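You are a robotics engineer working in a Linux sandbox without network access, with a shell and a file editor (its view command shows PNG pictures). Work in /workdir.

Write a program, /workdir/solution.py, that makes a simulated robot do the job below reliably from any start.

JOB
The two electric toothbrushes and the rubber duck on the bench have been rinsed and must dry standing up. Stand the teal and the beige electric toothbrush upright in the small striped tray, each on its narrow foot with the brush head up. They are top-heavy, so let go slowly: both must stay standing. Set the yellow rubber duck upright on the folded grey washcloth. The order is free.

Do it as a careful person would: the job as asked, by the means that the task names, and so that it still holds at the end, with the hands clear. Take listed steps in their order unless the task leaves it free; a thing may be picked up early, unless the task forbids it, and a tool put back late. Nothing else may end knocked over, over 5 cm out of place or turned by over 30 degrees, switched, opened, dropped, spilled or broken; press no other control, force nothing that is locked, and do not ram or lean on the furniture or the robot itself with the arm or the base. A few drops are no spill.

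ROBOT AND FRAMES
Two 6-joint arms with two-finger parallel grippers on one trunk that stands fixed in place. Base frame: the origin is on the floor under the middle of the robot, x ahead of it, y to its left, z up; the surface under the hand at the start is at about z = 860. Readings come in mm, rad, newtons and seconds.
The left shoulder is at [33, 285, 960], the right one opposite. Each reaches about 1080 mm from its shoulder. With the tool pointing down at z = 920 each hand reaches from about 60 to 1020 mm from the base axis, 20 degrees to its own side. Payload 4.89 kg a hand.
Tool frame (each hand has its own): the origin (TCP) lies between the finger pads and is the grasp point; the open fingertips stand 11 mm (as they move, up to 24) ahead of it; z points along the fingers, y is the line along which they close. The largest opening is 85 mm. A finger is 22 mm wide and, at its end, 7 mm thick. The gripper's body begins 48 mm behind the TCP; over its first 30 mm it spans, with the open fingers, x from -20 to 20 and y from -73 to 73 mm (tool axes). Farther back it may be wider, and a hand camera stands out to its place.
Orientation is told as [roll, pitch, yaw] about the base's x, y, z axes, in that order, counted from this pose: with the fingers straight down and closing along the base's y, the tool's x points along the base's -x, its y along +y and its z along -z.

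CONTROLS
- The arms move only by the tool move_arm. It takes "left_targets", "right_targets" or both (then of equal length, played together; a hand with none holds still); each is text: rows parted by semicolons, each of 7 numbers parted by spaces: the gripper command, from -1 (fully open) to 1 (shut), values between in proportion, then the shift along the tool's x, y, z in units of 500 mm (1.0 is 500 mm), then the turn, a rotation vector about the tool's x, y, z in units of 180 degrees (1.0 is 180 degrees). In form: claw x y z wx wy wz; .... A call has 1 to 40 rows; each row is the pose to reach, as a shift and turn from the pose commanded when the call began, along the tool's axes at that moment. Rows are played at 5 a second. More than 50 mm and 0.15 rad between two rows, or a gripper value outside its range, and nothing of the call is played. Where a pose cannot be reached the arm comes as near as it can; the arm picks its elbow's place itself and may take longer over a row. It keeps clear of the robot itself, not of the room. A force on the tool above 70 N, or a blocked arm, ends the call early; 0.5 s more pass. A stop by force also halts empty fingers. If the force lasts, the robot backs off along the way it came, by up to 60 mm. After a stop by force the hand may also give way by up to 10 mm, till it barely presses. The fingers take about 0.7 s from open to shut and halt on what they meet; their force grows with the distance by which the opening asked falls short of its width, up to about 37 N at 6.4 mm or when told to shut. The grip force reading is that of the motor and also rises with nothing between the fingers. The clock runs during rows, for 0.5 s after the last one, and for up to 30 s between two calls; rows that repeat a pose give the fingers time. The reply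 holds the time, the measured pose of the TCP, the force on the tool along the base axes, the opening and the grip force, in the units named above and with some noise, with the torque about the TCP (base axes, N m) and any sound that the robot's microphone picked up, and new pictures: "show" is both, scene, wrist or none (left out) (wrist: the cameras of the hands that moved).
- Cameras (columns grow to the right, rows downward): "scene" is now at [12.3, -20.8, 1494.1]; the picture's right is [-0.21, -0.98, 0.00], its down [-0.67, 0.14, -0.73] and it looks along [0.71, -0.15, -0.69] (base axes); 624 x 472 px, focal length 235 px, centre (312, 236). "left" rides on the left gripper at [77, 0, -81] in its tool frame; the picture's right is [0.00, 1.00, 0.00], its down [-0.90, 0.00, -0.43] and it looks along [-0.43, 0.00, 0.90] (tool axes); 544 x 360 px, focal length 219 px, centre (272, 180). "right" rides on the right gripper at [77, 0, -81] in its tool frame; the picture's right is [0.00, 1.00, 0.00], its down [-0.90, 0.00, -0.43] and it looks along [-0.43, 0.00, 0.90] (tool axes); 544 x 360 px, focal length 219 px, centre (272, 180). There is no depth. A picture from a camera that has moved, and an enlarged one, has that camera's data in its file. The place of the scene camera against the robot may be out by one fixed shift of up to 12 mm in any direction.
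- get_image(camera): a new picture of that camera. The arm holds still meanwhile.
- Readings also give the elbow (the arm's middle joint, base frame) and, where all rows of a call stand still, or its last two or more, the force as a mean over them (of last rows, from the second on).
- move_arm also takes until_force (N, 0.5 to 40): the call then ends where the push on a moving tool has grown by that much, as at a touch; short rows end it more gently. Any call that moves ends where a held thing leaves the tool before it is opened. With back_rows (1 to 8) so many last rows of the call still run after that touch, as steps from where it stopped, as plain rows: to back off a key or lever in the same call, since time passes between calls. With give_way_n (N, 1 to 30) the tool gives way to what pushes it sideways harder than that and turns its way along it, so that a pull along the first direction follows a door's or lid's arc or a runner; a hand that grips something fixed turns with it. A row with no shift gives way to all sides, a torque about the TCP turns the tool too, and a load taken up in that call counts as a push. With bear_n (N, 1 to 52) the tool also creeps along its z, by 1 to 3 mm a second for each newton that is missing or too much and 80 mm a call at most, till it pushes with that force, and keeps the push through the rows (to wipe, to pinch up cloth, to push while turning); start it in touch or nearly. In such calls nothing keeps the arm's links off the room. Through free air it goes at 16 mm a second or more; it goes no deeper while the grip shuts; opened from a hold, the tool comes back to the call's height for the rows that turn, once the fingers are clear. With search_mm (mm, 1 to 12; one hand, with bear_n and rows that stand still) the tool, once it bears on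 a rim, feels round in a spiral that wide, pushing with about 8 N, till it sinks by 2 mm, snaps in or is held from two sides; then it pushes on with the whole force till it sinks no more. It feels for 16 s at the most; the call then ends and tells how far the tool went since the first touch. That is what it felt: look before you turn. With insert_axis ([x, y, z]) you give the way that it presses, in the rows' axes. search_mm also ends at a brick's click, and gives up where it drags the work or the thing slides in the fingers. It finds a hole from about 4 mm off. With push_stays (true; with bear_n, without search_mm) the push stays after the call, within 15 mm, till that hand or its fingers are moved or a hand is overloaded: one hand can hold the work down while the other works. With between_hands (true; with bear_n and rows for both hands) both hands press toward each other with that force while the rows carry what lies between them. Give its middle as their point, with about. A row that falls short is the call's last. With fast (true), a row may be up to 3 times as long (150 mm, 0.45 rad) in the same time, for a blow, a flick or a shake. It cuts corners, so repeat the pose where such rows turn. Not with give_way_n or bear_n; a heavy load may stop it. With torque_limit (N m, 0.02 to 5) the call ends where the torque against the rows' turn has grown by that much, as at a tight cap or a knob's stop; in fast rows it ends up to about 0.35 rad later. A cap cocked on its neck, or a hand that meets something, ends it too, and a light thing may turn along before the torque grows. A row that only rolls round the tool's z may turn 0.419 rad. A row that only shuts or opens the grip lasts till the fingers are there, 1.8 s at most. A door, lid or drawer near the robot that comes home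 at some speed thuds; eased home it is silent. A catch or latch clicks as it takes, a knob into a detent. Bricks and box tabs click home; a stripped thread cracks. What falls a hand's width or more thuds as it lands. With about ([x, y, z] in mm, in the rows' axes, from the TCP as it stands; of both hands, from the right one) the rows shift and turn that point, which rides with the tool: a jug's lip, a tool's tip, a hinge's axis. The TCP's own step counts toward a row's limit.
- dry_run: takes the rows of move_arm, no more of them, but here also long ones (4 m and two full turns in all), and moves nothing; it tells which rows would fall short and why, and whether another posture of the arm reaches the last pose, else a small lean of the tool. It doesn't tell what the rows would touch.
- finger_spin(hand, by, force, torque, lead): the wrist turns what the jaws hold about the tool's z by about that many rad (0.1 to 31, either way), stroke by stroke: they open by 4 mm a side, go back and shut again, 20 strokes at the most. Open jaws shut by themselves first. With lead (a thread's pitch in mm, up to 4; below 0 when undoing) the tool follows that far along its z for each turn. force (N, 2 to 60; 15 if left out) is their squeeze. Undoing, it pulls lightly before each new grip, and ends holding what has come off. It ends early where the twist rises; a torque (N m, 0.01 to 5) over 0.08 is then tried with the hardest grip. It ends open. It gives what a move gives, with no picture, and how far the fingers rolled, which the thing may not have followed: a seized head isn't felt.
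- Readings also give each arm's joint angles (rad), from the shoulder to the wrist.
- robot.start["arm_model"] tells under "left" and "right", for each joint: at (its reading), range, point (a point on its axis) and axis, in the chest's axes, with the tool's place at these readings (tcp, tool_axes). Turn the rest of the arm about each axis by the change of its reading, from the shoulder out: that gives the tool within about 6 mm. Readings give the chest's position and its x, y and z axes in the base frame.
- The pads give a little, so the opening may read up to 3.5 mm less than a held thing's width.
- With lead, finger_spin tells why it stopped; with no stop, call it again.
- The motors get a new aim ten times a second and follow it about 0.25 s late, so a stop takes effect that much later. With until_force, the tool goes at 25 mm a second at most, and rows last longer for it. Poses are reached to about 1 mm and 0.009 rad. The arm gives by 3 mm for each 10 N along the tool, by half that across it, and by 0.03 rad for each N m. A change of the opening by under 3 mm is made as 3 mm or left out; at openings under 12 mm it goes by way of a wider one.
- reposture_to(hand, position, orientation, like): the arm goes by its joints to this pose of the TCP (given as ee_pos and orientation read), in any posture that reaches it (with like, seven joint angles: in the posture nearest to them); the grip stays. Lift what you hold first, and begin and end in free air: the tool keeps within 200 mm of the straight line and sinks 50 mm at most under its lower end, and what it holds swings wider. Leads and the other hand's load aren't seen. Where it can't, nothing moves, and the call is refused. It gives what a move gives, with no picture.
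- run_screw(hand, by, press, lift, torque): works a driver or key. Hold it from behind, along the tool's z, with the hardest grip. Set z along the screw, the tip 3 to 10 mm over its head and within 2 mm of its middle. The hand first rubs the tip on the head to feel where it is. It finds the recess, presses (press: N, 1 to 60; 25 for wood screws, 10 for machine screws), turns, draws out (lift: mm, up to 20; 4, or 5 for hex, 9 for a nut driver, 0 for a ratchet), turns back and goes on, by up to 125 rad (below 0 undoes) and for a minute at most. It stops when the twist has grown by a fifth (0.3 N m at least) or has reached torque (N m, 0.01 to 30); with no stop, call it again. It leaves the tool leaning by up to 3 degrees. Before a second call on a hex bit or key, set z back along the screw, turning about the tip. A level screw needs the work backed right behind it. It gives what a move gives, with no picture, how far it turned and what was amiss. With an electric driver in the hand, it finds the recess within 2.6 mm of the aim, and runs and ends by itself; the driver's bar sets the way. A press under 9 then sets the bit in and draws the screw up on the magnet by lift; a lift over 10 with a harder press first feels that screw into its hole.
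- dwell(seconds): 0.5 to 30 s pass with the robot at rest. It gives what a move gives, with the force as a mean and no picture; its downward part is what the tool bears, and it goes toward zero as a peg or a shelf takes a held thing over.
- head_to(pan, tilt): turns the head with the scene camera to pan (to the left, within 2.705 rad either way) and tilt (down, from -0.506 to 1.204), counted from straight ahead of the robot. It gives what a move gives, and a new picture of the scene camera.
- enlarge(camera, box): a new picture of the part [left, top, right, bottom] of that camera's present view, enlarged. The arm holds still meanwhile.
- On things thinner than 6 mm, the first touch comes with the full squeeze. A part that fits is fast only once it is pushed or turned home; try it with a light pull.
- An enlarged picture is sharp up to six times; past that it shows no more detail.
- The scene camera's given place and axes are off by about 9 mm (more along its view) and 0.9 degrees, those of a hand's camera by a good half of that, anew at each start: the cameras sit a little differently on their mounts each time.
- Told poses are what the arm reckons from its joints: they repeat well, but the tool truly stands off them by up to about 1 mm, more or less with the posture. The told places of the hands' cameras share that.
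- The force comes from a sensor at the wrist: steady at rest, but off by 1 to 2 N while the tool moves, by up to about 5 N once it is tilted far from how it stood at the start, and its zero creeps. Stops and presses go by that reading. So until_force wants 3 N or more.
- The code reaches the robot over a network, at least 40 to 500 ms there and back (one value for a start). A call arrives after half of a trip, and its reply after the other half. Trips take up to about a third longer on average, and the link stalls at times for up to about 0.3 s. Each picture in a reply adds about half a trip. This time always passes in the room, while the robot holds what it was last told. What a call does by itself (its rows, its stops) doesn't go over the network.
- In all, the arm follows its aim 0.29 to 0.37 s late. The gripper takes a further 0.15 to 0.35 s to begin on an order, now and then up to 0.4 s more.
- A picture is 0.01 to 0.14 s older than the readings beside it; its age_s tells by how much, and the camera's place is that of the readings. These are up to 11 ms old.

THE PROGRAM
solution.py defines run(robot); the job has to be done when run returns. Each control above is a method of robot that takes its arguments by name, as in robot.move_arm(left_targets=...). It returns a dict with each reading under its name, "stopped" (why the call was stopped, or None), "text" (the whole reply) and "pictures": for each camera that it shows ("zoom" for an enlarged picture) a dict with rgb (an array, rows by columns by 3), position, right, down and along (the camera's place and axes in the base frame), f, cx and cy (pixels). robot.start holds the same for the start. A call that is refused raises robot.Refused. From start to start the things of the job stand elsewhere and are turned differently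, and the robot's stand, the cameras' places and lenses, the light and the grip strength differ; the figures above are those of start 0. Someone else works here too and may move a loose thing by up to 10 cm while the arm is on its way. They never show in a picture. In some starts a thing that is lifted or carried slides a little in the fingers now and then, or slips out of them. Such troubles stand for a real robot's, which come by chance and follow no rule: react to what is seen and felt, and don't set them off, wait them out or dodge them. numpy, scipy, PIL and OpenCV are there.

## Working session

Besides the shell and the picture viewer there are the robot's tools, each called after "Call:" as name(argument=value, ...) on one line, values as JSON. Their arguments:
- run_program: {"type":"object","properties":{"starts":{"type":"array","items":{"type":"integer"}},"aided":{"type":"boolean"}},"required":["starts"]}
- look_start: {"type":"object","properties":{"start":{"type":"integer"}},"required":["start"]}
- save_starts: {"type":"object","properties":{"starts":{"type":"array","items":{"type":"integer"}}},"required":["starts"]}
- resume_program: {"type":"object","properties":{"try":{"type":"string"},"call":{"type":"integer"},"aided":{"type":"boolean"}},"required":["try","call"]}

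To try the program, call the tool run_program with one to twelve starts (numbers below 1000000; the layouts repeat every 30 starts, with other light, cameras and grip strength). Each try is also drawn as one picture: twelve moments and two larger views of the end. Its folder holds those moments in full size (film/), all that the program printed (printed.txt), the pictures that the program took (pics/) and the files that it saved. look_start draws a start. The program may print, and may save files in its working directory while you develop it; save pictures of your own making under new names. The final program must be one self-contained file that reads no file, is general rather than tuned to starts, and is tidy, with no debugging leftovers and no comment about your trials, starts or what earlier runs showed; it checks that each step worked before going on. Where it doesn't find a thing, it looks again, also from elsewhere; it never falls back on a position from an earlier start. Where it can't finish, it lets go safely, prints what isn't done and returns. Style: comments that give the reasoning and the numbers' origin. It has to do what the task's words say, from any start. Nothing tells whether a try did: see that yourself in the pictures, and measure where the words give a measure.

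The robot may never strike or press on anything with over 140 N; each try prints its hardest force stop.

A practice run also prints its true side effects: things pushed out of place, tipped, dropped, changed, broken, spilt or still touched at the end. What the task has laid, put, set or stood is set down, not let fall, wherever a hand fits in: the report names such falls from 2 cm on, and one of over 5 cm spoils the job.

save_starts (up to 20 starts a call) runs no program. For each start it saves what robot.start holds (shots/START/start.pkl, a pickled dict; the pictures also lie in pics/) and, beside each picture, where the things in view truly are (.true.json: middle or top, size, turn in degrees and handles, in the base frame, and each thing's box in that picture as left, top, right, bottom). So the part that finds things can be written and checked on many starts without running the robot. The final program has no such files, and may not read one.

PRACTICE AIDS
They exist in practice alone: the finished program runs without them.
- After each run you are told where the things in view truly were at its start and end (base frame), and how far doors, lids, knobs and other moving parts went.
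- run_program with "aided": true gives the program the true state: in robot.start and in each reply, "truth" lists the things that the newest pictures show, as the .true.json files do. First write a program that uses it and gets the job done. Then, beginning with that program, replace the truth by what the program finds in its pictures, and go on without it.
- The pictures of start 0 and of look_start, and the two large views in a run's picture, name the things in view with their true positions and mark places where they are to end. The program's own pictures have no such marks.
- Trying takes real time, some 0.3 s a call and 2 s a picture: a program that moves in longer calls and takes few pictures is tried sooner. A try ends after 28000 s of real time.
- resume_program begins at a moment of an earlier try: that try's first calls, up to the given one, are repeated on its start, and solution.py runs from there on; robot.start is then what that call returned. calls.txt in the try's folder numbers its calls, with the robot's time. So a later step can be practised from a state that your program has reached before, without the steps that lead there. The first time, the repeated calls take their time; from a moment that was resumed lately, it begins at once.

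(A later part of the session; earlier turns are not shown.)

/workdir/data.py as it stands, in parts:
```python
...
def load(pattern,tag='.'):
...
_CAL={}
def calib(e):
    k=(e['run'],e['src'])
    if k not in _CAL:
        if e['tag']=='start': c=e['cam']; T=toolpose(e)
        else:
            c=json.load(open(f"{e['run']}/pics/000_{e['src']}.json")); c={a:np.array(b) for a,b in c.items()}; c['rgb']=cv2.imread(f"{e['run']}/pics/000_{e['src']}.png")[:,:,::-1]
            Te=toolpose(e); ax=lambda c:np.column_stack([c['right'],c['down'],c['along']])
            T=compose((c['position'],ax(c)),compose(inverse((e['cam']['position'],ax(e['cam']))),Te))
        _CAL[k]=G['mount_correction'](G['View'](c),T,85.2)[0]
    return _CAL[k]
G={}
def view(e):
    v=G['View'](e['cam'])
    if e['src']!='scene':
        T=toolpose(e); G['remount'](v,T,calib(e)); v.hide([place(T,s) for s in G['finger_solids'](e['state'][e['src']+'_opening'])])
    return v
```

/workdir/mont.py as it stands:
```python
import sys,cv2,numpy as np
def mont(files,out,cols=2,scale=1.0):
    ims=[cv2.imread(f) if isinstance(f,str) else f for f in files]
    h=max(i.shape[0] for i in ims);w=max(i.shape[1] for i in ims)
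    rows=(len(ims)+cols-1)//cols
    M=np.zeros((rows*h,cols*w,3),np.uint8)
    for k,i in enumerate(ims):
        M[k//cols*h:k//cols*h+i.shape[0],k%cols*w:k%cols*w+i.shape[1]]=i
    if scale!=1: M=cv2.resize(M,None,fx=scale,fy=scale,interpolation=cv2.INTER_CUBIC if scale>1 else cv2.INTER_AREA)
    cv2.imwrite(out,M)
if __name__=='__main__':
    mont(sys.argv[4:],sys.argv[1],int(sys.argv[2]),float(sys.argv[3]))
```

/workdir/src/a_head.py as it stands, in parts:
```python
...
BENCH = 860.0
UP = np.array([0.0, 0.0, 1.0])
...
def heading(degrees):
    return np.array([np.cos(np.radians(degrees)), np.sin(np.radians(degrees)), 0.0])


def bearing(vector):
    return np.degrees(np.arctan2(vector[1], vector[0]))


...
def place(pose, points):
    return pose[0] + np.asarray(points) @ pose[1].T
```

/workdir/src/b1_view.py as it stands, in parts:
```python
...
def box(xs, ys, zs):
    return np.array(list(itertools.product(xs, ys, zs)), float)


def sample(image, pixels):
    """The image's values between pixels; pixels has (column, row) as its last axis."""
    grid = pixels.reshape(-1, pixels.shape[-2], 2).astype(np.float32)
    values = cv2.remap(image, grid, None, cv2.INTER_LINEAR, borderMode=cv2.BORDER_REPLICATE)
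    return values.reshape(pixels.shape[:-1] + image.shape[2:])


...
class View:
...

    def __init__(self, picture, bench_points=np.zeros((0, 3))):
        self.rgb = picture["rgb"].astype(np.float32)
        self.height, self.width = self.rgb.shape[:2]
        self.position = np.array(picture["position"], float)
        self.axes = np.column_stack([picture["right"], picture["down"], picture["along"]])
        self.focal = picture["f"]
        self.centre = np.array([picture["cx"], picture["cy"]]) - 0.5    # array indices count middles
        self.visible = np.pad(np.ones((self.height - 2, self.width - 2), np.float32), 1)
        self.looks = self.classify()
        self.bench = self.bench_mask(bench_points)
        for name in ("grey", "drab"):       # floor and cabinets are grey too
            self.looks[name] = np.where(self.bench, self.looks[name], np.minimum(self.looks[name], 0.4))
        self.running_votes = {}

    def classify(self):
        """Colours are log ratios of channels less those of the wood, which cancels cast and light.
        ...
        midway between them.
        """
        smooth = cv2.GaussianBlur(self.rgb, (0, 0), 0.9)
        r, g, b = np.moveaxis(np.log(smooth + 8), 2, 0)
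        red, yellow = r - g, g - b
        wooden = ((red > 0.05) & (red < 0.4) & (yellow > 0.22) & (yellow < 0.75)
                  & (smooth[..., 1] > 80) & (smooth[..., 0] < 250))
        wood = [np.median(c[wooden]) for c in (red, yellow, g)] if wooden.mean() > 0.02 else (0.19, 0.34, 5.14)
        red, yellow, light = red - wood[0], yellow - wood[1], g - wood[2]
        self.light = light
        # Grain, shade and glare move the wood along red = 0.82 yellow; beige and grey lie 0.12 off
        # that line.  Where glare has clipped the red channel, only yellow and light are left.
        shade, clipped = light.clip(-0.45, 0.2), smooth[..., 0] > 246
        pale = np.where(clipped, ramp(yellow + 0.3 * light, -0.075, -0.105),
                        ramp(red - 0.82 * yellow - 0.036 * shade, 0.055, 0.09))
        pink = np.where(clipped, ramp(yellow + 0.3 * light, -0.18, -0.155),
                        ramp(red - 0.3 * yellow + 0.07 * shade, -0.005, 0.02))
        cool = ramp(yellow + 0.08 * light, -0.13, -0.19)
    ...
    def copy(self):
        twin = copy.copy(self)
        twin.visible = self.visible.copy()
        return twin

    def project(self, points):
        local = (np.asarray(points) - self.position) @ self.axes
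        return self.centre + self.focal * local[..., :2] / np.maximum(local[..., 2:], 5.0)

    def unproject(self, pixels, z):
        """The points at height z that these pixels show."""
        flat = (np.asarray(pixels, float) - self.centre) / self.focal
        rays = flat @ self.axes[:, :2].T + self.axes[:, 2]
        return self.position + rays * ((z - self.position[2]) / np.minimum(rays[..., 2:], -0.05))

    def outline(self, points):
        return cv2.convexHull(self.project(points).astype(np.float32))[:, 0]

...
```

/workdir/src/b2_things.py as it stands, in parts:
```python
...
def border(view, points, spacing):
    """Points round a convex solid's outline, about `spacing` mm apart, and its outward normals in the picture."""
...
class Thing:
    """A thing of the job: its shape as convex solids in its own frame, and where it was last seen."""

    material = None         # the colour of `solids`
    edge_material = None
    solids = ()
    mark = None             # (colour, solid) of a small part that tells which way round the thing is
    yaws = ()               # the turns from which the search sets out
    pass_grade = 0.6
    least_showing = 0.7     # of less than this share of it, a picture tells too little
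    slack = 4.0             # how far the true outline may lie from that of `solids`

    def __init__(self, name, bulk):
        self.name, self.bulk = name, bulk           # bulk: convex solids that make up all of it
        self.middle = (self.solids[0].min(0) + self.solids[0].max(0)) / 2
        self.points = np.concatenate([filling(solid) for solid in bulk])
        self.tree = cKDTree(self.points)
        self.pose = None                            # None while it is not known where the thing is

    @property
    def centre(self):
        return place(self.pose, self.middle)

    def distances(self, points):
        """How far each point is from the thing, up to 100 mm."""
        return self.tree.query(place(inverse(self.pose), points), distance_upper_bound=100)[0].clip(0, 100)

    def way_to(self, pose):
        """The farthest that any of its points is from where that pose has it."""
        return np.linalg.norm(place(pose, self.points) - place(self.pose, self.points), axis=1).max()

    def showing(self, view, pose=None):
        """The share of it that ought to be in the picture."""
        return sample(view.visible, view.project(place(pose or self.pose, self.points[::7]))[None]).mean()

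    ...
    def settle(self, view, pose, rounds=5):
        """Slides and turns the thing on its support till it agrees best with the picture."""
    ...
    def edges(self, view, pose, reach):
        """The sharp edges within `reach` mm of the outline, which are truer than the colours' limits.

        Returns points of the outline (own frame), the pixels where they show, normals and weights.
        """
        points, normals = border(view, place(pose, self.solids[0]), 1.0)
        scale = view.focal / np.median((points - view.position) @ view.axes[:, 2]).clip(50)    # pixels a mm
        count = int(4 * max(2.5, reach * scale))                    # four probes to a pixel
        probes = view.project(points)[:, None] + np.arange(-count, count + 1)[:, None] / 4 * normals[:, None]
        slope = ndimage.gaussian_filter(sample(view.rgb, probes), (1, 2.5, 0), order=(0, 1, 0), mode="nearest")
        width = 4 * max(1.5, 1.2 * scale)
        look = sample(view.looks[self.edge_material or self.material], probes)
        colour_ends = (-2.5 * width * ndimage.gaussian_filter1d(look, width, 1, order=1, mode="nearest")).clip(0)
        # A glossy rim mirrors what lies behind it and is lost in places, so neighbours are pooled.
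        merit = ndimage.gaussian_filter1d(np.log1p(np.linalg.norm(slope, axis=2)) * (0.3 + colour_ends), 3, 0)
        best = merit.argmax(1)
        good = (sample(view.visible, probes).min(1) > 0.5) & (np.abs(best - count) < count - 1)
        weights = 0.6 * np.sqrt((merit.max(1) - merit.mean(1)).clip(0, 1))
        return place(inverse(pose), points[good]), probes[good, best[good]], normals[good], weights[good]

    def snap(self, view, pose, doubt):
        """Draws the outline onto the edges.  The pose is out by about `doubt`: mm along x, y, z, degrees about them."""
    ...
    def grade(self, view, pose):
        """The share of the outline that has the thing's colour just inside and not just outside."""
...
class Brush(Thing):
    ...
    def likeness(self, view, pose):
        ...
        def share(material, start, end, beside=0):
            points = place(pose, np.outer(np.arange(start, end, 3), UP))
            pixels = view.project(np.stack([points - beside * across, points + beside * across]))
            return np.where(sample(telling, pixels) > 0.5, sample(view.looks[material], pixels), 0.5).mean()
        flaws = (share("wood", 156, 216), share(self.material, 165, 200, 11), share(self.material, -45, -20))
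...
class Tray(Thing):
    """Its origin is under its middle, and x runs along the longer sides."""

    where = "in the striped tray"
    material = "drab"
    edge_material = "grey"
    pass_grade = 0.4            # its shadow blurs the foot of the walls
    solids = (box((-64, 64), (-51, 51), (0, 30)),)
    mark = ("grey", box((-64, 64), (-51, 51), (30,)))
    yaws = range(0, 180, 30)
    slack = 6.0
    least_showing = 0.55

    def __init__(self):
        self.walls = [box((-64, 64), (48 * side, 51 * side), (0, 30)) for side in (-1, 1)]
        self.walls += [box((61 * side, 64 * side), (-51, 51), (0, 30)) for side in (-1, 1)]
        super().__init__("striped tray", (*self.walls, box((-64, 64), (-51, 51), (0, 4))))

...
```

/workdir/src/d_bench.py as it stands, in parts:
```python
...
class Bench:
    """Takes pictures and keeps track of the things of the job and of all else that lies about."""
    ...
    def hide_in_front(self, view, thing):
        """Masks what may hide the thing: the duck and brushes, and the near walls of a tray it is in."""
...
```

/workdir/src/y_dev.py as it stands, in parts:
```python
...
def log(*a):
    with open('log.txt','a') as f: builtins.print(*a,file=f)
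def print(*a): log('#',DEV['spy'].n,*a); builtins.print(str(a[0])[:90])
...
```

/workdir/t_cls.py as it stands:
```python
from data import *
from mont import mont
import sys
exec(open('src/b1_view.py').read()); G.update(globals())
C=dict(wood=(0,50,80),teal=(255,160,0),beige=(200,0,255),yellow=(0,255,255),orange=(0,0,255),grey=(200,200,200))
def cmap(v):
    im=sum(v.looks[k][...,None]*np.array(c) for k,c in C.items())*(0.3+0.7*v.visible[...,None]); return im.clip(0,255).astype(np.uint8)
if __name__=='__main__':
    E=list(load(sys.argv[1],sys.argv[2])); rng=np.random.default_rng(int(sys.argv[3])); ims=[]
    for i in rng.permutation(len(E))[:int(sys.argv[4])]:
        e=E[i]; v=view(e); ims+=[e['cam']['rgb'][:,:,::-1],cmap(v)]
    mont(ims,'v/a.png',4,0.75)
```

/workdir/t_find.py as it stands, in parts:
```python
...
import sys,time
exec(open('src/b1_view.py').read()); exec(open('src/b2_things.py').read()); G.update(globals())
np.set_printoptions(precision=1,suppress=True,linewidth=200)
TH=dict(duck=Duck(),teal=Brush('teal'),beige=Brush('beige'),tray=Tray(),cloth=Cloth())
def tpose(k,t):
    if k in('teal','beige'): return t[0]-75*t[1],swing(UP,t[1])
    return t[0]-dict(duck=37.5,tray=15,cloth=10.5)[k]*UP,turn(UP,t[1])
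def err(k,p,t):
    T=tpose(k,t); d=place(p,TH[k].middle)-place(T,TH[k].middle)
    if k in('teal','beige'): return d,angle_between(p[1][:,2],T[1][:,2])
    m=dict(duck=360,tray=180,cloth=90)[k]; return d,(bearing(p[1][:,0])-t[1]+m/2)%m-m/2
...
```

```bash
cd /workdir && cat > t_wood.py <<'E'
from t_find import *
def refs(e):
    v=view(e); sm=cv2.GaussianBlur(v.rgb,(0,0),0.9); r,g,b=np.moveaxis(np.log(sm+8),2,0); red,yel=r-g,g-b
    w=((red>.05)&(red<.4)&(yel>.22)&(yel<.75)&(sm[...,1]>80)&(sm[...,0]<250))
    px=np.stack(np.meshgrid(np.arange(v.width),np.arange(v.height)),-1); P=v.unproject(px,BENCH)
    rays=((px-v.centre)/v.focal)@v.axes[:,:2].T+v.axes[:,2]
    on=(rays[...,2]<-0.05)&(P[...,0]>470)&(P[...,0]<1000)&(np.abs(P[...,1])<800)&(v.visible>0)
    f=lambda m:np.array([np.median(c[m]) for c in(red,yel,g)]) if m.any() else np.zeros(3)
    return v,f(w),w.mean(),f(w&on),(w&on).mean(),on.mean(),(on&(sm[...,0]>=250)).mean()
np.set_printoptions(precision=3)
if __name__=='__main__':
  for e in load('runs/015_start63'):
    if e['src']=='right' :
        v,a,am,b,bm,on,cl=refs(e); print(e['n'],e['name'],e['tag'][:30],a,'%.2f'%am,b,'%.2f on %.2f clipped %.2f'%(bm,on,cl), v.rgb.mean((0,1)).round())
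E
python3 t_wood.py
```

```text
7 right duck:inspect/look_down_on [0.165 0.344 5.297] 0.34 [0.165 0.345 5.307] 0.30 on 0.73 clipped 0.32 [201. 178. 133.]
9 right duck:take [0.172 0.364 5.274] 0.25 [0.173 0.367 5.276] 0.22 on 0.68 clipped 0.33 [194. 171. 126.]
12 right duck:take [0.166 0.351 5.31 ] 0.53 [0.167 0.354 5.314] 0.48 on 0.82 clipped 0.12 [193. 165. 112.]
16 right duck:deliver [0.16  0.338 5.31 ] 0.22 [0.163 0.343 5.306] 0.17 on 0.63 clipped 0.20 [172. 152. 111.]
18 right duck:deliver [0.162 0.344 5.29 ] 0.15 [0.164 0.351 5.292] 0.12 on 0.61 clipped 0.32 [180. 162. 114.]
23 right duck:confirm [0.169 0.352 5.297] 0.24 [0.17  0.356 5.298] 0.21 on 0.57 clipped 0.28 [178. 159. 116.]
29 right beige:inspect/look_down_on [0.166 0.348 5.28 ] 0.37 [0.166 0.347 5.297] 0.31 on 0.70 clipped 0.27 [194. 170. 127.]
30 zoom beige:inspect/gauge/close_up/c [0.165 0.351 5.323] 0.68 [0.165 0.352 5.323] 0.68 on 0.99 clipped 0.24 [227. 193. 138.]
32 right beige:take [0.177 0.365 5.267] 0.43 [0.179 0.369 5.262] 0.38 on 0.81 clipped 0.30 [202. 177. 130.]
35 right beige:take [0.177 0.362 5.203] 0.47 [0.178 0.364 5.199] 0.42 on 0.81 clipped 0.28 [197. 173. 126.]
39 right beige:deliver [0.167 0.308 4.987] 0.18 [0.169 0.311 5.196] 0.11 on 0.45 clipped 0.20 [158. 145. 120.]
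51 right beige:inspect/look_down_on [0.166 0.348 5.28 ] 0.34 [0.167 0.348 5.298] 0.29 on 0.70 clipped 0.30 [196. 173. 129.]
52 zoom beige:inspect/gauge/close_up/c [0.171 0.356 5.313] 0.44 [0.171 0.356 5.313] 0.43 on 0.99 clipped 0.48 [234. 201. 144.]
54 right beige:take [0.183 0.376 5.27 ] 0.22 [0.184 0.38  5.272] 0.20 on 0.81 clipped 0.50 [214. 195. 145.]
57 right beige:take [0.179 0.363 5.215] 0.39 [0.18  0.365 5.214] 0.36 on 0.81 clipped 0.37 [205. 181. 132.]
61 right beige:deliver [0.175 0.299 4.938] 0.15 [0.185 0.303 5.162] 0.07 on 0.43 clipped 0.25 [175. 163. 138.]
73 right beige:inspect/look_down_on [0.168 0.351 5.283] 0.28 [0.169 0.35  5.301] 0.23 on 0.70 clipped 0.36 [199. 178. 133.]
74 zoom beige:inspect/gauge/close_up/c [0.171 0.356 5.313] 0.44 [0.171 0.357 5.313] 0.43 on 0.99 clipped 0.48 [234. 201. 144.]
76 right beige:take [0.175 0.362 5.281] 0.46 [0.177 0.366 5.277] 0.41 on 0.81 clipped 0.27 [201. 176. 129.]
79 right beige:take [0.173 0.354 5.214] 0.58 [0.174 0.357 5.208] 0.53 on 0.81 clipped 0.17 [189. 162. 117.]
83 right beige:deliver [0.175 0.297 4.94 ] 0.15 [0.184 0.3   5.162] 0.07 on 0.43 clipped 0.25 [175. 162. 137.]
95 right beige:inspect/look_down_on [0.162 0.344 5.275] 0.51 [0.162 0.344 5.289] 0.46 on 0.70 clipped 0.12 [185. 161. 119.]
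96 zoom beige:inspect/gauge/close_up/c [0.176 0.363 5.301] 0.29 [0.176 0.362 5.301] 0.28 on 0.99 clipped 0.63 [238. 209. 150.]
98 right beige:take [0.179 0.37  5.263] 0.36 [0.18  0.373 5.26 ] 0.32 on 0.81 clipped 0.37 [205. 182. 133.]
101 right beige:take [0.178 0.361 5.22 ] 0.42 [0.179 0.364 5.218] 0.39 on 0.81 clipped 0.34 [203. 179. 130.]
105 right beige:deliver [0.171 0.307 5.017] 0.18 [0.176 0.312 5.227] 0.10 on 0.43 clipped 0.20 [164. 151. 126.]
148 right beige:inspect/look_down_on [0.165 0.346 5.287] 0.38 [0.165 0.346 5.302] 0.33 on 0.70 clipped 0.26 [193. 169. 126.]
149 zoom beige:inspect/gauge/close_up/c [0.177 0.366 5.292] 0.24 [0.177 0.366 5.292] 0.24 on 0.99 clipped 0.68 [238. 213. 152.]
151 right beige:take [0.179 0.371 5.264] 0.36 [0.18  0.375 5.261] 0.32 on 0.81 clipped 0.36 [201. 179. 132.]
154 right beige:take [0.176 0.358 5.192] 0.54 [0.177 0.361 5.183] 0.49 on 0.81 clipped 0.22 [190. 164. 118.]
158 right beige:deliver [0.172 0.307 5.039] 0.18 [0.176 0.31  5.238] 0.11 on 0.44 clipped 0.21 [161. 149. 123.]
160 right beige:deliver [0.175 0.337 5.137] 0.21 [0.18  0.342 5.21 ] 0.12 on 0.39 clipped 0.16 [157. 143. 119.]
161 zoom beige:deliver/set_down/measure [0.182 0.329 5.105] 0.29 [0.178 0.322 5.198] 0.22 on 0.50 clipped 0.12 [158. 143. 120.]
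164 right beige:deliver/set_down [0.19  0.369 4.837] 0.20 [0.189 0.376 4.983] 0.10 on 0.41 clipped 0.18 [152. 139. 115.]
165 zoom beige:deliver/set_down/measure [0.169 0.314 4.997] 0.16 [0.166 0.301 5.173] 0.12 on 0.57 clipped 0.13 [139. 127. 109.]
170 right beige:confirm [0.175 0.335 5.015] 0.19 [0.175 0.345 5.237] 0.08 on 0.30 clipped 0.17 [156. 144. 119.]
```

```bash
cd /workdir && cp -r src src_bak2 && python3 - <<'E'
import re
s=open('src/b1_view.py').read()
s=s.replace("def __init__(self, picture, bench_points=np.zeros((0, 3))):","def __init__(self, picture, bench_points=np.zeros((0, 3)), wood_hue=None):")
s=s.replace("        self.looks = self.classify()\n","        self.wood_hue = wood_hue\n        self.looks = self.classify()\n")
s=s.replace("""        red, yellow, light = red - wood[0], yellow - wood[1], g - wood[2]
""","""        self.wood_hue = self.wood_hue or wood[:2]
        red, yellow, light = red - self.wood_hue[0], yellow - self.wood_hue[1], g - wood[2]
""")
open('src/b1_view.py','w').write(s)
d=open('data.py').read()
d=d.replace("_CAL={}","_CAL={}; _HUE={}; FIX=[True]")
d=d.replace("        _CAL[k]=G['mount_correction'](G['View'](c),T,85.2)[0]","        v0=G['View'](c); _CAL[k]=G['mount_correction'](v0,T,85.2)[0]; _HUE[k]=v0.wood_hue")
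d=d.replace("    v=G['View'](e['cam'])\n","""    hue=None
    if e['src']!='scene' and FIX[0]: calib(e); hue=_HUE[(e['run'],e['src'])]
    v=G['View'](e['cam'],G['box'](np.arange(470,1000,20),np.arange(-800,800,20),(860,)) if e['src']!='scene' else np.zeros((0,3)),hue)
""")
open('data.py','w').write(d)
E
cat > t_tray.py <<'E'
from t_find import *
import data
exec(open('src/c_arm.py').read()); exec(open('src/d_bench.py').read())
def bench_of(e):
    b=Bench.__new__(Bench); b.duck,b.tray,b.cloth=TH['duck'],TH['tray'],TH['cloth']; b.brushes=[TH['beige'],TH['teal']]; b.things=[b.duck,*b.brushes,b.tray,b.cloth]
    for k,p in e['belief'].items(): TH[k].pose=p
    return b
if __name__=='__main__':
  R=[]
  for e in load('runs/0[01][089125]_*','^(teal|beige):deliver$'):
    row=[]
    for fix in (False,True):
        data.FIX[0]=fix; b=bench_of(e); v=view(e); b.hide_in_front(v,b.tray); t=b.tray
        p=t.settle(v,t.pose); g=t.grade(v,p); q=t.snap(v,p,(8,8,0,0,0,8))
        row+=[g,np.linalg.norm(err('tray',p,e['W']['tray'])[0]),np.linalg.norm(err('tray',q,e['W']['tray'])[0])]
    R.append(row)
    if min(row[0],row[3])<0.55 or max(row[2],row[5])>6: print(e['run'],e['n'],np.round(row,2).tolist())
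  R=np.array(R); np.set_printoptions(precision=2); print(len(R),np.percentile(R,[0,5,50,95,100],axis=0))
E
time python3 t_tray.py
```

```text
runs/008_start0 107 [0.85, 3.66, 7.17, 0.95, 4.14, 5.74]
runs/008_start3 39 [0.49, 1.94, 8.89, 0.92, 8.93, 4.85]
runs/008_start3 41 [0.5, 4.03, 8.65, 0.77, 8.0, 6.32]
runs/009_start36 102 [0.55, 11.78, 9.02, 0.31, 14.48, 6.89]
runs/009_start37 93 [0.92, 4.99, 8.76, 0.92, 4.72, 8.46]
runs/009_start38 73 [0.3, 2.31, 2.54, 0.3, 1.84, 2.5]
runs/009_start38 98 [0.25, 3.31, 3.41, 0.27, 2.35, 2.73]
runs/009_start42 59 [0.52, 5.52, 7.68, 0.52, 4.55, 7.67]
runs/009_start42 61 [0.84, 4.0, 6.6, 0.81, 4.0, 6.62]
runs/010_start11 117 [0.66, 6.03, 7.35, 0.64, 7.61, 6.36]
runs/010_start36 64 [0.79, 3.03, 6.85, 0.95, 3.52, 2.99]
runs/010_start36 66 [0.47, 5.03, 5.27, 0.7, 6.59, 4.47]
runs/010_start36 101 [0.88, 1.95, 6.11, 0.92, 5.4, 4.61]
runs/010_start36 103 [0.59, 2.76, 7.19, 0.59, 5.24, 5.09]
runs/010_start38 62 [0.49, 25.91, 23.36, 0.84, 4.15, 3.16]
runs/010_start4 73 [0.52, 1.8, 2.58, 0.79, 2.27, 2.13]
runs/010_start5 99 [0.76, 9.06, 9.39, 0.74, 10.05, 4.99]
runs/010_start5 101 [0.58, 10.22, 10.35, 0.67, 8.04, 10.34]
runs/010_start7 54 [0.69, 3.56, 7.7, 0.7, 3.56, 7.64]
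runs/010_start7 129 [0.74, 2.63, 6.91, 0.7, 2.91, 5.59]
runs/011_start12 58 [0.61, 4.76, 6.74, 0.54, 3.69, 6.64]
runs/011_start13 126 [0.55, 3.01, 4.14, 0.55, 3.01, 3.71]
runs/011_start14 138 [0.55, 25.35, 21.69, 0.45, 26.47, 21.67]
runs/011_start17 58 [0.94, 5.62, 6.83, 0.89, 5.21, 5.75]
runs/011_start17 87 [0.78, 5.49, 6.36, 0.82, 5.49, 6.09]
runs/011_start18 103 [0.59, 2.36, 7.35, 0.75, 3.44, 5.65]
runs/011_start18 132 [0.75, 3.87, 7.09, 0.8, 4.58, 0.68]
runs/015_start60 61 [0.72, 3.69, 7.53, 0.76, 5.04, 6.55]
runs/015_start60 63 [0.79, 3.01, 7.18, 0.98, 3.43, 5.53]
runs/015_start60 94 [0.81, 3.16, 6.12, 0.97, 3.2, 3.95]
runs/015_start63 39 [0.38, 9.07, 4.61, 0.91, 17.98, 3.29]
runs/015_start63 61 [0.33, 56.95, 57.93, 0.67, 6.01, 2.79]
runs/015_start63 83 [0.38, 58.93, 58.72, 0.64, 7.69, 2.89]
runs/015_start63 105 [0.33, 3.28, 3.07, 1.0, 9.18, 2.81]
runs/015_start68 76 [0.57, 21.54, 21.78, 0.57, 21.83, 18.92]
runs/015_start68 80 [0.65, 5.01, 6.13, 0.63, 6.36, 4.88]
runs/015_start68 131 [0.76, 2.36, 8.6, 0.85, 4.45, 6.62]
runs/015_start74 58 [0.84, 6.13, 6.19, 0.82, 5.51, 6.03]
runs/015_start74 60 [1.0, 5.36, 6.28, 1.0, 4.87, 6.23]
runs/015_start74 89 [0.77, 6.3, 8.84, 0.77, 6.7, 8.38]
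runs/015_start74 91 [0.82, 5.58, 6.07, 0.84, 5.58, 5.64]
runs/015_start77 57 [0.98, 5.91, 6.87, 1.0, 5.02, 7.29]
runs/015_start83 48 [0.65, 4.64, 5.93, 0.73, 5.15, 6.2]
runs/015_start86 72 [0.55, 11.84, 3.14, 0.69, 14.5, 1.79]
runs/015_start87 70 [0.94, 3.75, 8.5, 0.87, 4.32, 7.99]
runs/015_start87 72 [0.74, 3.78, 6.26, 0.79, 4.26, 5.78]
132 [[ 0.25  0.04  0.39  0.27  0.39  0.2 ]
 [ 0.48  1.18  0.96  0.56  1.34  0.7 ]
 [ 0.81  3.    3.85  0.84  3.31  3.18]
 [ 1.   10.93  9.19  1.    9.58  7.65]
 [ 1.   58.93 58.72  1.   26.47 21.67]]
real	0m22.709s
user	0m22.755s
sys	0m0.220s
```

```bash
cd /workdir && cat > show2.py <<'E'
from t_tray import *
from t_cls import cmap
ims=[]
for spec in sys.argv[2:]:
    run,ns=spec.split(':')
    for e in load('runs/'+run):
        if str(e['n']) in ns.split(','):
            b=bench_of(e); v=view(e); b.hide_in_front(v,b.tray); t=b.tray
            p=t.settle(v,t.pose); q=t.snap(v,p,(8,8,0,0,0,8)); im=v.rgb[:,:,::-1].astype(np.uint8).copy(); cm=cmap(v)
            for pose,col in ((tpose('tray',e['W']['tray']),(0,255,0)),(q,(0,0,255))):
                for s in (t.solids[0],t.mark[1]):
                    for i in (im,cm): cv2.polylines(i,[np.round(v.outline(place(pose,s))*8).astype(np.int32)],True,col,1,cv2.LINE_AA,3)
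            ims+=[im,cm]
mont(ims,'v/a.png',4,float(sys.argv[1]))
E
python3 show2.py 0.9 011_start14:138 015_start68:76 009_start36:102 009_start38:73,98 010_start5:101 015_start74:89 015_start87:70
```

```text
(no output)
```

View /workdir/v/a.png

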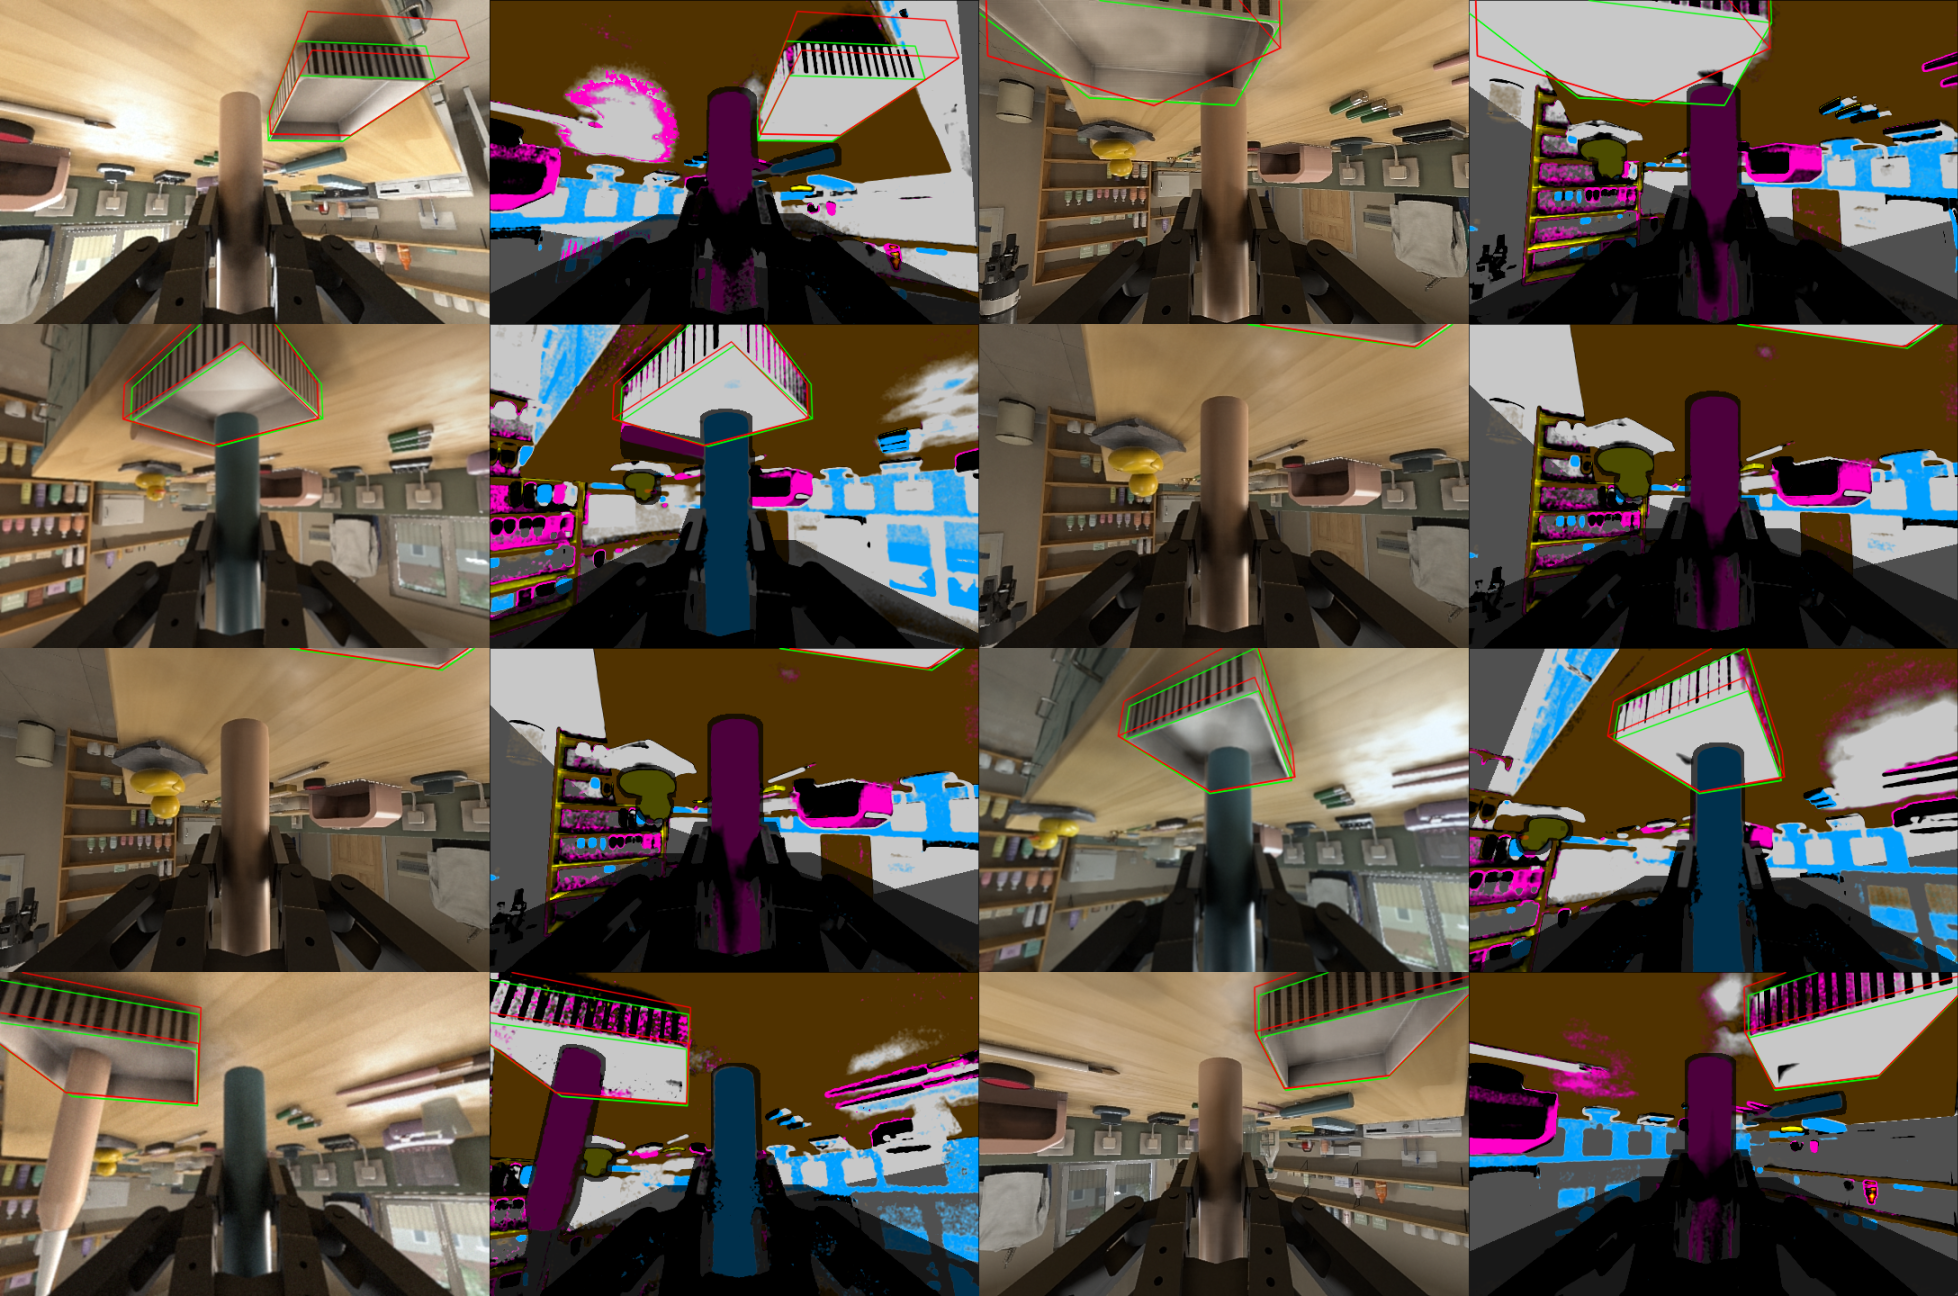

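```bash
cd /workdir && python3 - <<'E'
s=open('src/b2_things.py').read()
s=s.replace("""    edge_material = None
    solids = ()
""","""    solids = ()
""")
s=s.replace("""        points, normals = border(view, place(pose, self.solids[0]), 1.0)
""","""        material, solid = self.sharpest
        points, normals = border(view, place(pose, solid), 1.0)
""")
s=s.replace("view.looks[self.edge_material or self.material]","view.looks[material]")
s=s.replace("""    def distances(self, points):""",'''    @property
    def sharpest(self):
        """(colour, solid) of the part whose outline shows most sharply."""
        return self.material, self.solids[0]

    def distances(self, points):''')
s=s.replace('''    edge_material = "grey"
''','')
s=s.replace('''    mark = ("grey", box((-64, 64), (-51, 51), (30,)))
''','''    mark = sharpest = ("grey", box((-64, 64), (-51, 51), (30,)))      # the rim and all within it
''')
open('src/b2_things.py','w').write(s)
E
cat > t_tray2.py <<'E'
from t_tray import *
R=[]; rng=np.random.default_rng(0)
for e in load('runs/0[01][089125]_*','^(teal|beige):deliver$'):
    b=bench_of(e); v=view(e); b.hide_in_front(v,b.tray); t=b.tray
    if t.showing(v)<.3: continue
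    n=lambda p:np.linalg.norm(err('tray',p,e['W']['tray'])[0])
    sup=lambda p:t.edges(v,p,1.5)[3].sum()/max(1,(sample(v.visible,v.project(border(v,place(p,t.mark[1]),1.)[0])[None])>.5).sum())
    p=t.settle(v,t.pose); q=t.snap(v,p,(8,8,0,0,0,8)); q2=t.snap(v,q,(8,8,0,0,0,8)); r=t.snap(v,t.pose,(8,8,0,0,0,8))
    row=[n(t.pose),n(p),n(q),n(q2),n(r),t.grade(v,r),sup(q2),sup(r)]
    R.append(row)
    if max(row[2:5])>5: print(e['run'],e['n'],np.round(row,2).tolist())
R=np.array(R); np.set_printoptions(precision=2); print(len(R),'belief settle snap snap2 snap-from-belief grade sup sup\n',np.percentile(R,[0,5,50,95,100],axis=0))
E
time python3 t_tray2.py
```

```text
runs/008_start3 39 [2.48, 8.93, 5.86, 4.47, 4.45, 0.88, 0.48, 0.48]
runs/009_start36 102 [1.7, 14.48, 13.45, 13.44, 3.81, 0.75, 0.23, 0.32]
runs/009_start37 67 [3.44, 3.49, 5.48, 5.5, 5.44, 1.0, 0.59, 0.59]
runs/009_start42 61 [3.17, 4.0, 6.63, 6.62, 6.66, 0.88, 0.5, 0.5]
runs/010_start11 117 [3.61, 7.61, 7.28, 7.26, 5.48, 0.67, 0.4, 0.43]
runs/010_start5 99 [2.12, 10.05, 8.89, 9.01, 5.16, 0.93, 0.33, 0.37]
runs/010_start5 101 [3.59, 8.04, 8.72, 8.77, 3.94, 0.96, 0.42, 0.46]
runs/010_start7 54 [0.54, 3.56, 6.18, 6.19, 6.18, 0.73, 0.56, 0.56]
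runs/010_start7 56 [5.21, 3.41, 5.28, 5.29, 5.28, 1.0, 0.45, 0.45]
runs/011_start12 58 [1.2, 3.69, 5.91, 5.91, 5.92, 0.55, 0.52, 0.52]
runs/011_start13 76 [1.43, 6.26, 6.63, 6.64, 2.48, 0.8, 0.44, 0.44]
runs/011_start14 138 [4.94, 26.47, 26.64, 26.64, 2.23, 0.62, 0.33, 0.46]
runs/011_start14 189 [16.01, 2.67, 2.14, 2.12, 10.45, 0.39, 0.58, 0.38]
runs/011_start15 241 [37.0, 1.63, 1.63, 1.62, 31.92, 0.14, 0.56, 0.17]
runs/011_start17 58 [2.3, 5.21, 5.84, 5.79, 5.8, 0.89, 0.51, 0.51]
runs/011_start17 87 [4.32, 5.49, 5.34, 5.34, 5.33, 0.82, 0.48, 0.49]
runs/015_start60 61 [3.0, 5.04, 5.43, 5.42, 5.42, 0.76, 0.52, 0.52]
runs/015_start63 39 [1.14, 17.98, 16.31, 14.31, 3.1, 0.77, 0.28, 0.4]
runs/015_start68 76 [27.48, 21.83, 21.59, 21.25, 25.33, 0.57, 0.19, 0.21]
runs/015_start68 78 [23.61, 1.71, 3.98, 3.99, 13.22, 0.36, 0.59, 0.2]
runs/015_start74 58 [0.73, 5.51, 5.97, 5.97, 5.95, 0.84, 0.54, 0.54]
runs/015_start74 60 [2.96, 4.87, 5.99, 6.03, 6.08, 1.0, 0.41, 0.45]
runs/015_start74 89 [3.27, 6.7, 5.6, 5.59, 5.59, 0.73, 0.51, 0.51]
runs/015_start74 91 [6.04, 5.58, 5.16, 5.17, 5.16, 0.76, 0.41, 0.41]
runs/015_start77 57 [4.15, 5.02, 6.44, 6.33, 6.26, 1.0, 0.54, 0.55]
runs/015_start83 48 [1.45, 5.15, 6.1, 6.11, 0.05, 0.62, 0.45, 0.51]
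126 belief settle snap snap2 snap-from-belief grade sup sup
 [[ 0.28  0.39  0.41  0.41  0.05  0.14  0.19  0.17]
 [ 0.74  1.45  1.48  1.48  1.43  0.58  0.37  0.36]
 [ 2.74  3.38  3.13  3.13  3.09  0.85  0.52  0.51]
 [ 7.19  9.84  7.11  7.1   6.16  1.    0.58  0.57]
 [37.   26.47 26.64 26.64 31.92  1.    0.59  0.59]]
real	0m19.785s
user	0m20.034s
sys	0m0.055s
```

```bash
cd /workdir && cat runs/015_start68/log.txt | cut -c1-170; grep -h "survey" runs/015_*/log.txt | awk '$1==5' | cut -c1-150
```

```text
start duck [-2 1 -0] 1 | beige [ 2 -1 -0] 3.7 | teal [ 2 -0 -0] 1.7 | tray [-2 2 0] -0 | cloth [-5 1 0] 0 ['left', 'right']
5 B.survey 2.1s duck [-2 1 -0] 1 | beige [ 2 -1 -0] 3.7 | teal [ 2 -0 -0] 1.7 | tray [-2 2 0] -0 | cloth [-5 1 0] 0
7 J.look_down_on 0.1s duck [-0 -0 -0] 2 | beige [ 4 -1 -0] 1.7 | teal [ 4 0 -0] 1.7 | tray [-0 -0 0] -0 | cloth [-6 -2 0] -0 missing []
14 L.take 0.1s left cost 16 lean 90 open 85.0 s 25 opening 67.6
16 J.still_there 0.0s cloth [-6 -1 0] -2 True
18 J.still_there 0.0s cloth [-6 -1 0] -2 True
21 L.let_go 0.0s [ 608.2 -139.   881.2] heading -53
23 J.confirm 0.1s duck [ 0 0 -0] -0
27 B.survey 0.2s duck [ 0 -0 -0] -0 | beige [ 4 -1 -0] 1.7 | teal [ 4 0 -0] 1.7 | tray [-0 -0 0] -0 | cloth [-6 -1 0] -2
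29 J.look_down_on 0.1s duck [-1 -1 -0] -14 | beige [ 2 -1 -0] 1.7 | teal [ 2 0 -0] 1.7 | tray [1 0 0] -0 | cloth [-6 -1 0] -2 missing []
30 J.gauge 0.1s beige [ 1 -0 -0] 0.6 z 876
30 P.relay 1.2s 40 left cost 17 lean 0 open 60 s 72 [-100.   20.    0.] -1
   # 37 STOP stopped in row 3 (left hand): the held thing left the tool; the commanded pose is now the 
   # 37 heard: click, click
# 39 Setback: stopped in row 3 (left hand): the held thing left the tool.
43 B.survey 1.0s duck [-1 -1 -0] -14 | beige [ 0 -0 -0] 1.6 | teal [ 2 0 -0] 1.7 | tray [1 0 0] -0 | cloth [-6 -1 0] -2
45 J.look_down_on 0.1s duck [-0 -0 -0] -4 | beige [ 1 -1 -0] 1.6 | teal [ 3 0 -0] 1.7 | tray [1 0 0] -0 | cloth [-6 -1 0] -2 missing []
46 J.gauge 0.1s beige [ 1 -1 -0] 0.2 z 876
46 P.relay 1.0s 39 left cost 17 lean -0 open 60 s 72 [-80.  40.   0.] -1
53 L.take 0.1s left cost 17 lean -0 open 60 s 72 opening 27.3
58 L.let_go 0.0s [635.3  63.6 876.6] heading -1
62 B.survey 0.2s duck [-0 -0 -0] -4 | beige [1 1 2] 0.6 | teal [ 3 0 -0] 1.7 | tray [1 0 0] -0 | cloth [-6 -1 0] -2
64 J.look_down_on 0.1s duck [-2 -0 -0] -11 | beige [-0 1 2] 0.6 | teal [ 3 0 -0] 1.7 | tray [-0 1 0] -0 | cloth [-6 -1 0] -2 missing []
65 J.gauge 0.0s beige [ 0 0 -0] 0.6 z 876
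72 L.take 0.1s left cost 25 lean 30 open 60 s 72 opening 27.3
74 J.still_there 0.1s tray [-20 18  0] 46 False
76 J.still_there 0.0s tray [-19 13  0] 47 True
78 J.still_there 0.0s tray [-1 4 0] 0 False
80 J.still_there 0.1s tray [-2 5 0] 1 True
82 J.still_there 0.0s tray [-2 4 0] 0 True
83 L.measure 0.1s beige [-1 2 -0] 1.5 change 1.4
87 L.measure 0.1s beige [-0 2 0] 0.5 change 1.5
   # 88 STOP stopped in row 11 (left hand): the force on the tool changed by as much as was asked; the 
90 L.let_go 0.0s [596.2 155.9 864.7] heading -60
92 J.confirm 0.0s beige [-1 1 1] 0.5
96 B.survey 0.2s duck [-2 -0 -0] -11 | beige [-1 1 1] 0.5 | teal [ 3 0 -0] 1.7 | tray [-2 4 0] 0 | cloth [-6 -1 0] -2
98 J.look_down_on 0.1s duck [-2 -0 -0] -11 | beige [-1 1 1] 0.5 | teal [-0 -0 -0] 1.7 | tray [0 2 0] -0 | cloth [-6 -1 0] -2 missing []
102 B.triangulate 0.0s teal [-1 0 0] 0.5 z 877
102 J.gauge 0.2s teal [-0 -0 -0] 0.2 z 876
109 L.take 0.1s left cost 19 lean 35 open 60 s 72 opening 27.3
   # 110 STOP stopped in row 2 (left hand): the held thing left the tool; the commanded pose is now the 
# 112 Setback: stopped in row 2 (left hand): the held thing left the tool.
116 B.survey 0.6s duck [-2 -0 -0] -11 | beige [-1 1 1] 0.5 | teal [ 2 1 -0] 1.8 | tray [0 2 0] -0 | cloth [-6 -1 0] -2
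118 J.look_down_on 0.1s duck [-2 -0 -0] -11 | beige [-1 1 1] 0.5 | teal [ 0 -1 -0] 1.8 | tray [-0 2 0] -0 | cloth [-6 -1 0] -2 missing []
122 B.triangulate 0.0s teal [-1 -0 0] 0.5 z 877
122 J.gauge 0.2s teal [-0 -0 -0] 0.2 z 876
129 L.take 0.1s left cost 19 lean 35 open 60 s 72 opening 27.3
131 J.still_there 0.0s tray [-3 5 0] -1 True
133 J.still_there 0.0s tray [-2 5 0] -1 True
134 L.measure 0.1s teal [-0 0 -0] 0.4 change 0.4
138 L.measure 0.1s teal [ 0 0 -0] 1.0 change 0.4
   # 139 STOP stopped in row 11 (left hand): the force on the tool changed by as much as was asked; the 
141 L.let_go 0.0s [644.5 217.3 863.5] heading -40
143 J.confirm 0.0s teal [ 0 1 -1] 0.8
147 B.survey 0.2s duck [-2 -0 -0] -11 | beige [-1 1 1] 0.5 | teal [ 0 1 -1] 0.3 | tray [-2 5 0] -1 | cloth [-6 -1 0] -2
END t 210.2 {'beige': (array([597., 154., 939.]), 0), 'teal': (array([644., 217., 939.]), 0), 'tray': (array([622., 182., 875.]), 0), 'duck': (array([ 608., -139.,  919.]
5 B.survey 3.2s duck [ 1 1 -0] 1 | beige [-0 2 -0] 1.5 | teal [ 1 1 -0] 1.7 | tray [-1 1 0] 0 | cloth [8 4 0] -2
5 B.survey 3.0s duck [ 0 1 -0] -2 | beige [ 4 2 -0] 2.4 | teal [ 5 0 -0] 1.7 | tray [ 1 -0 0] -0 | cloth [-2 3 0] 1
5 B.survey 2.1s duck [-2 1 -0] 1 | beige [ 2 -1 -0] 3.7 | teal [ 2 -0 -0] 1.7 | tray [-2 2 0] -0 | cloth [-5 1 0] 0
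5 B.survey 2.7s duck [-6 0 -0] 1 | beige [-0 -2 -0] 2.0 | teal [ 6 -2 -0] 2.1 | tray [ 2 -3 0] 1 | cloth [-2 -5 0] 1
5 B.survey 2.9s duck [-0 1 -0] -1 | beige [ 3 -1 -0] 2.9 | teal [ 2 -2 -0] 1.5 | tray [-4 -0 0] -0 | cloth [0 2 0] -1
5 B.survey 3.0s duck [-1 -4 -0] -1 | beige [ 1 -3 -0] 2.4 | teal [ 2 -2 -0] 2.1 | tray [-2 -2 0] 0 | cloth [-4 1 0] 0
5 B.survey 4.0s duck [ 1 3 -0] 0 | beige [ 4 -6 -0] 2.9 | teal [ 3 -2 -0] 1.5 | tray [-0 -3 0] -0 | cloth [-4 -1 0] 0
5 B.survey 2.3s duck [ 0 2 -0] 6 | beige [ 0 1 -0] 2.4 | teal [ 2 1 -0] 1.7 | tray [-1 0 0] 0 | cloth [2 2 0] -0
5 B.survey 2.8s duck [ 4 7 -0] 4 | beige [ 7 5 -0] 2.4 | teal [ 4 3 -0] 1.7 | tray [1 5 0] 1 | cloth [9 4 0] 0
5 B.survey 3.1s duck [ 2 -0 -0] -1 | beige [ 1 2 -0] 1.7 | teal [ 4 1 -0] 2.0 | tray [1 0 0] 1 | cloth [-0 4 0] -1
```

```bash
cd /workdir && cat > t_tray3.py <<'E'
from t_tray import *
D=[]
for e in load('runs/0[01][089125]_*','^(teal|beige):deliver$'):
    b=bench_of(e); v=view(e); b.hide_in_front(v,b.tray); t=b.tray
    if t.showing(v)<.3: continue
    D.append((e,v))
t=TH['tray']
for hx,hy,z in ((64,51,30),(65,52,30),(64,51,31),(65,52,31),(65,52,29),(66,53,30)):
    t.sharpest=('grey',box((-hx,hx),(-hy,hy),(z,))); R=[]
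    for e,v in D:
        T=tpose('tray',e['W']['tray']); q=t.snap(v,T,(8,8,0,0,0,8)); d=q[0]-T[0]; f=heading(bearing(T[0]-v.position))
        sup=t.edges(v,q,1.5)[3].sum()/max(1,(sample(v.visible,v.project(border(v,place(q,t.mark[1]),1.)[0])[None])>.5).sum())
        R.append((d@f,d@np.cross(UP,f),np.linalg.norm(d),sup))
    R=np.array(R); np.set_printoptions(precision=2); print(hx,hy,z,R.mean(0),R.std(0),R.max(0))
E
time python3 t_tray3.py
```

```text
64 51 30 [-2.92  0.25  3.18  0.5 ] [1.39 1.21 1.36 0.06] [0.34 3.27 6.75 0.59]
65 52 30 [-2.17  0.34  2.9   0.47] [1.79 1.78 1.66 0.06] [1.67 4.2  7.23 0.59]
64 51 31 [-4.35  0.34  4.68  0.48] [1.69 1.68 1.69 0.06] [-1.13  4.09  9.39  0.59]
65 52 31 [-3.83  0.56  4.59  0.44] [2.4  2.5  2.42 0.06] [ 0.28  5.51 10.41  0.58]
65 52 29 [-0.69  0.32  1.77  0.5 ] [1.48 1.27 1.11 0.06] [3.14 3.17 4.74 0.6 ]
66 53 30 [-1.27  0.56  3.1   0.45] [2.38 2.46 2.01 0.06] [3.08 5.59 9.08 0.57]
real	0m29.851s
user	0m29.100s
sys	0m1.056s
```

```bash
cd /workdir && sed -i 's/for hx,hy,z in .*/for hx,hy,z in ((64,51,29),(64,51,28),(64,51,27),(64.5,51.5,28),(65,52,28),(63.5,50.5,28)):/' t_tray3.py && python3 t_tray3.py; grep -h -A12 '"striped tray"' shots/0/pics/000_scene.true.json | tr -d ' \n' | cut -c1-300; python3 -c "
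import json
for t in json.load(open('/workdir/shots/0/pics/000_scene.true.json'))['things']:
    if 'tray' in t['name']: print(t)"
```

```text
64 51 29 [-1.4   0.21  1.91  0.51] [1.24 0.97 0.91 0.05] [2.16 3.03 4.33 0.59]
64 51 28 [0.04 0.08 1.43 0.51] [1.38 1.01 0.94 0.05] [4.28 3.19 4.46 0.59]
64 51 27 [ 1.56 -0.12  2.15  0.49] [1.71 1.32 1.57 0.05] [6.91 3.35 7.27 0.57]
64.5 51.5 28 [0.38 0.18 1.35 0.51] [1.33 0.96 1.02 0.05] [4.78 3.2  4.99 0.59]
65 52 28 [0.74 0.26 1.57 0.52] [1.39 1.   1.05 0.05] [5.29 3.17 5.54 0.59]
63.5 50.5 28 [-0.32 -0.07  1.72  0.5 ] [1.48 1.19 0.87 0.05] [4.35 3.19 4.72 0.58]
{"time_s":0.0,"things":[{"name":"electrictoothbrush","centre":[754.0,20.0,877.0],"size":[29.0,29.0,150.0],"yaw":90.0,"tilt":88,"foot_top_z":[860.0,894.0],"box":[257,210,266,239]},{"name":"trinkettray","top":[616.0,105.0,864.0],"size":[122.0,96.0],"yaw":-1.0},{"name":"electrictoothbrush","centre":[71
{'name': 'trinket tray', 'top': [616.0, 105.0, 864.0], 'size': [122.0, 96.0], 'yaw': -1.0}
{'name': 'striped tray', 'centre': [616.0, 105.0, 875.0], 'size': [128.0, 102.0, 30.0], 'yaw': -1.0, 'tilt': 0, 'foot_top_z': [860.0, 890.0], 'box': [221, 235, 255, 271]}
```

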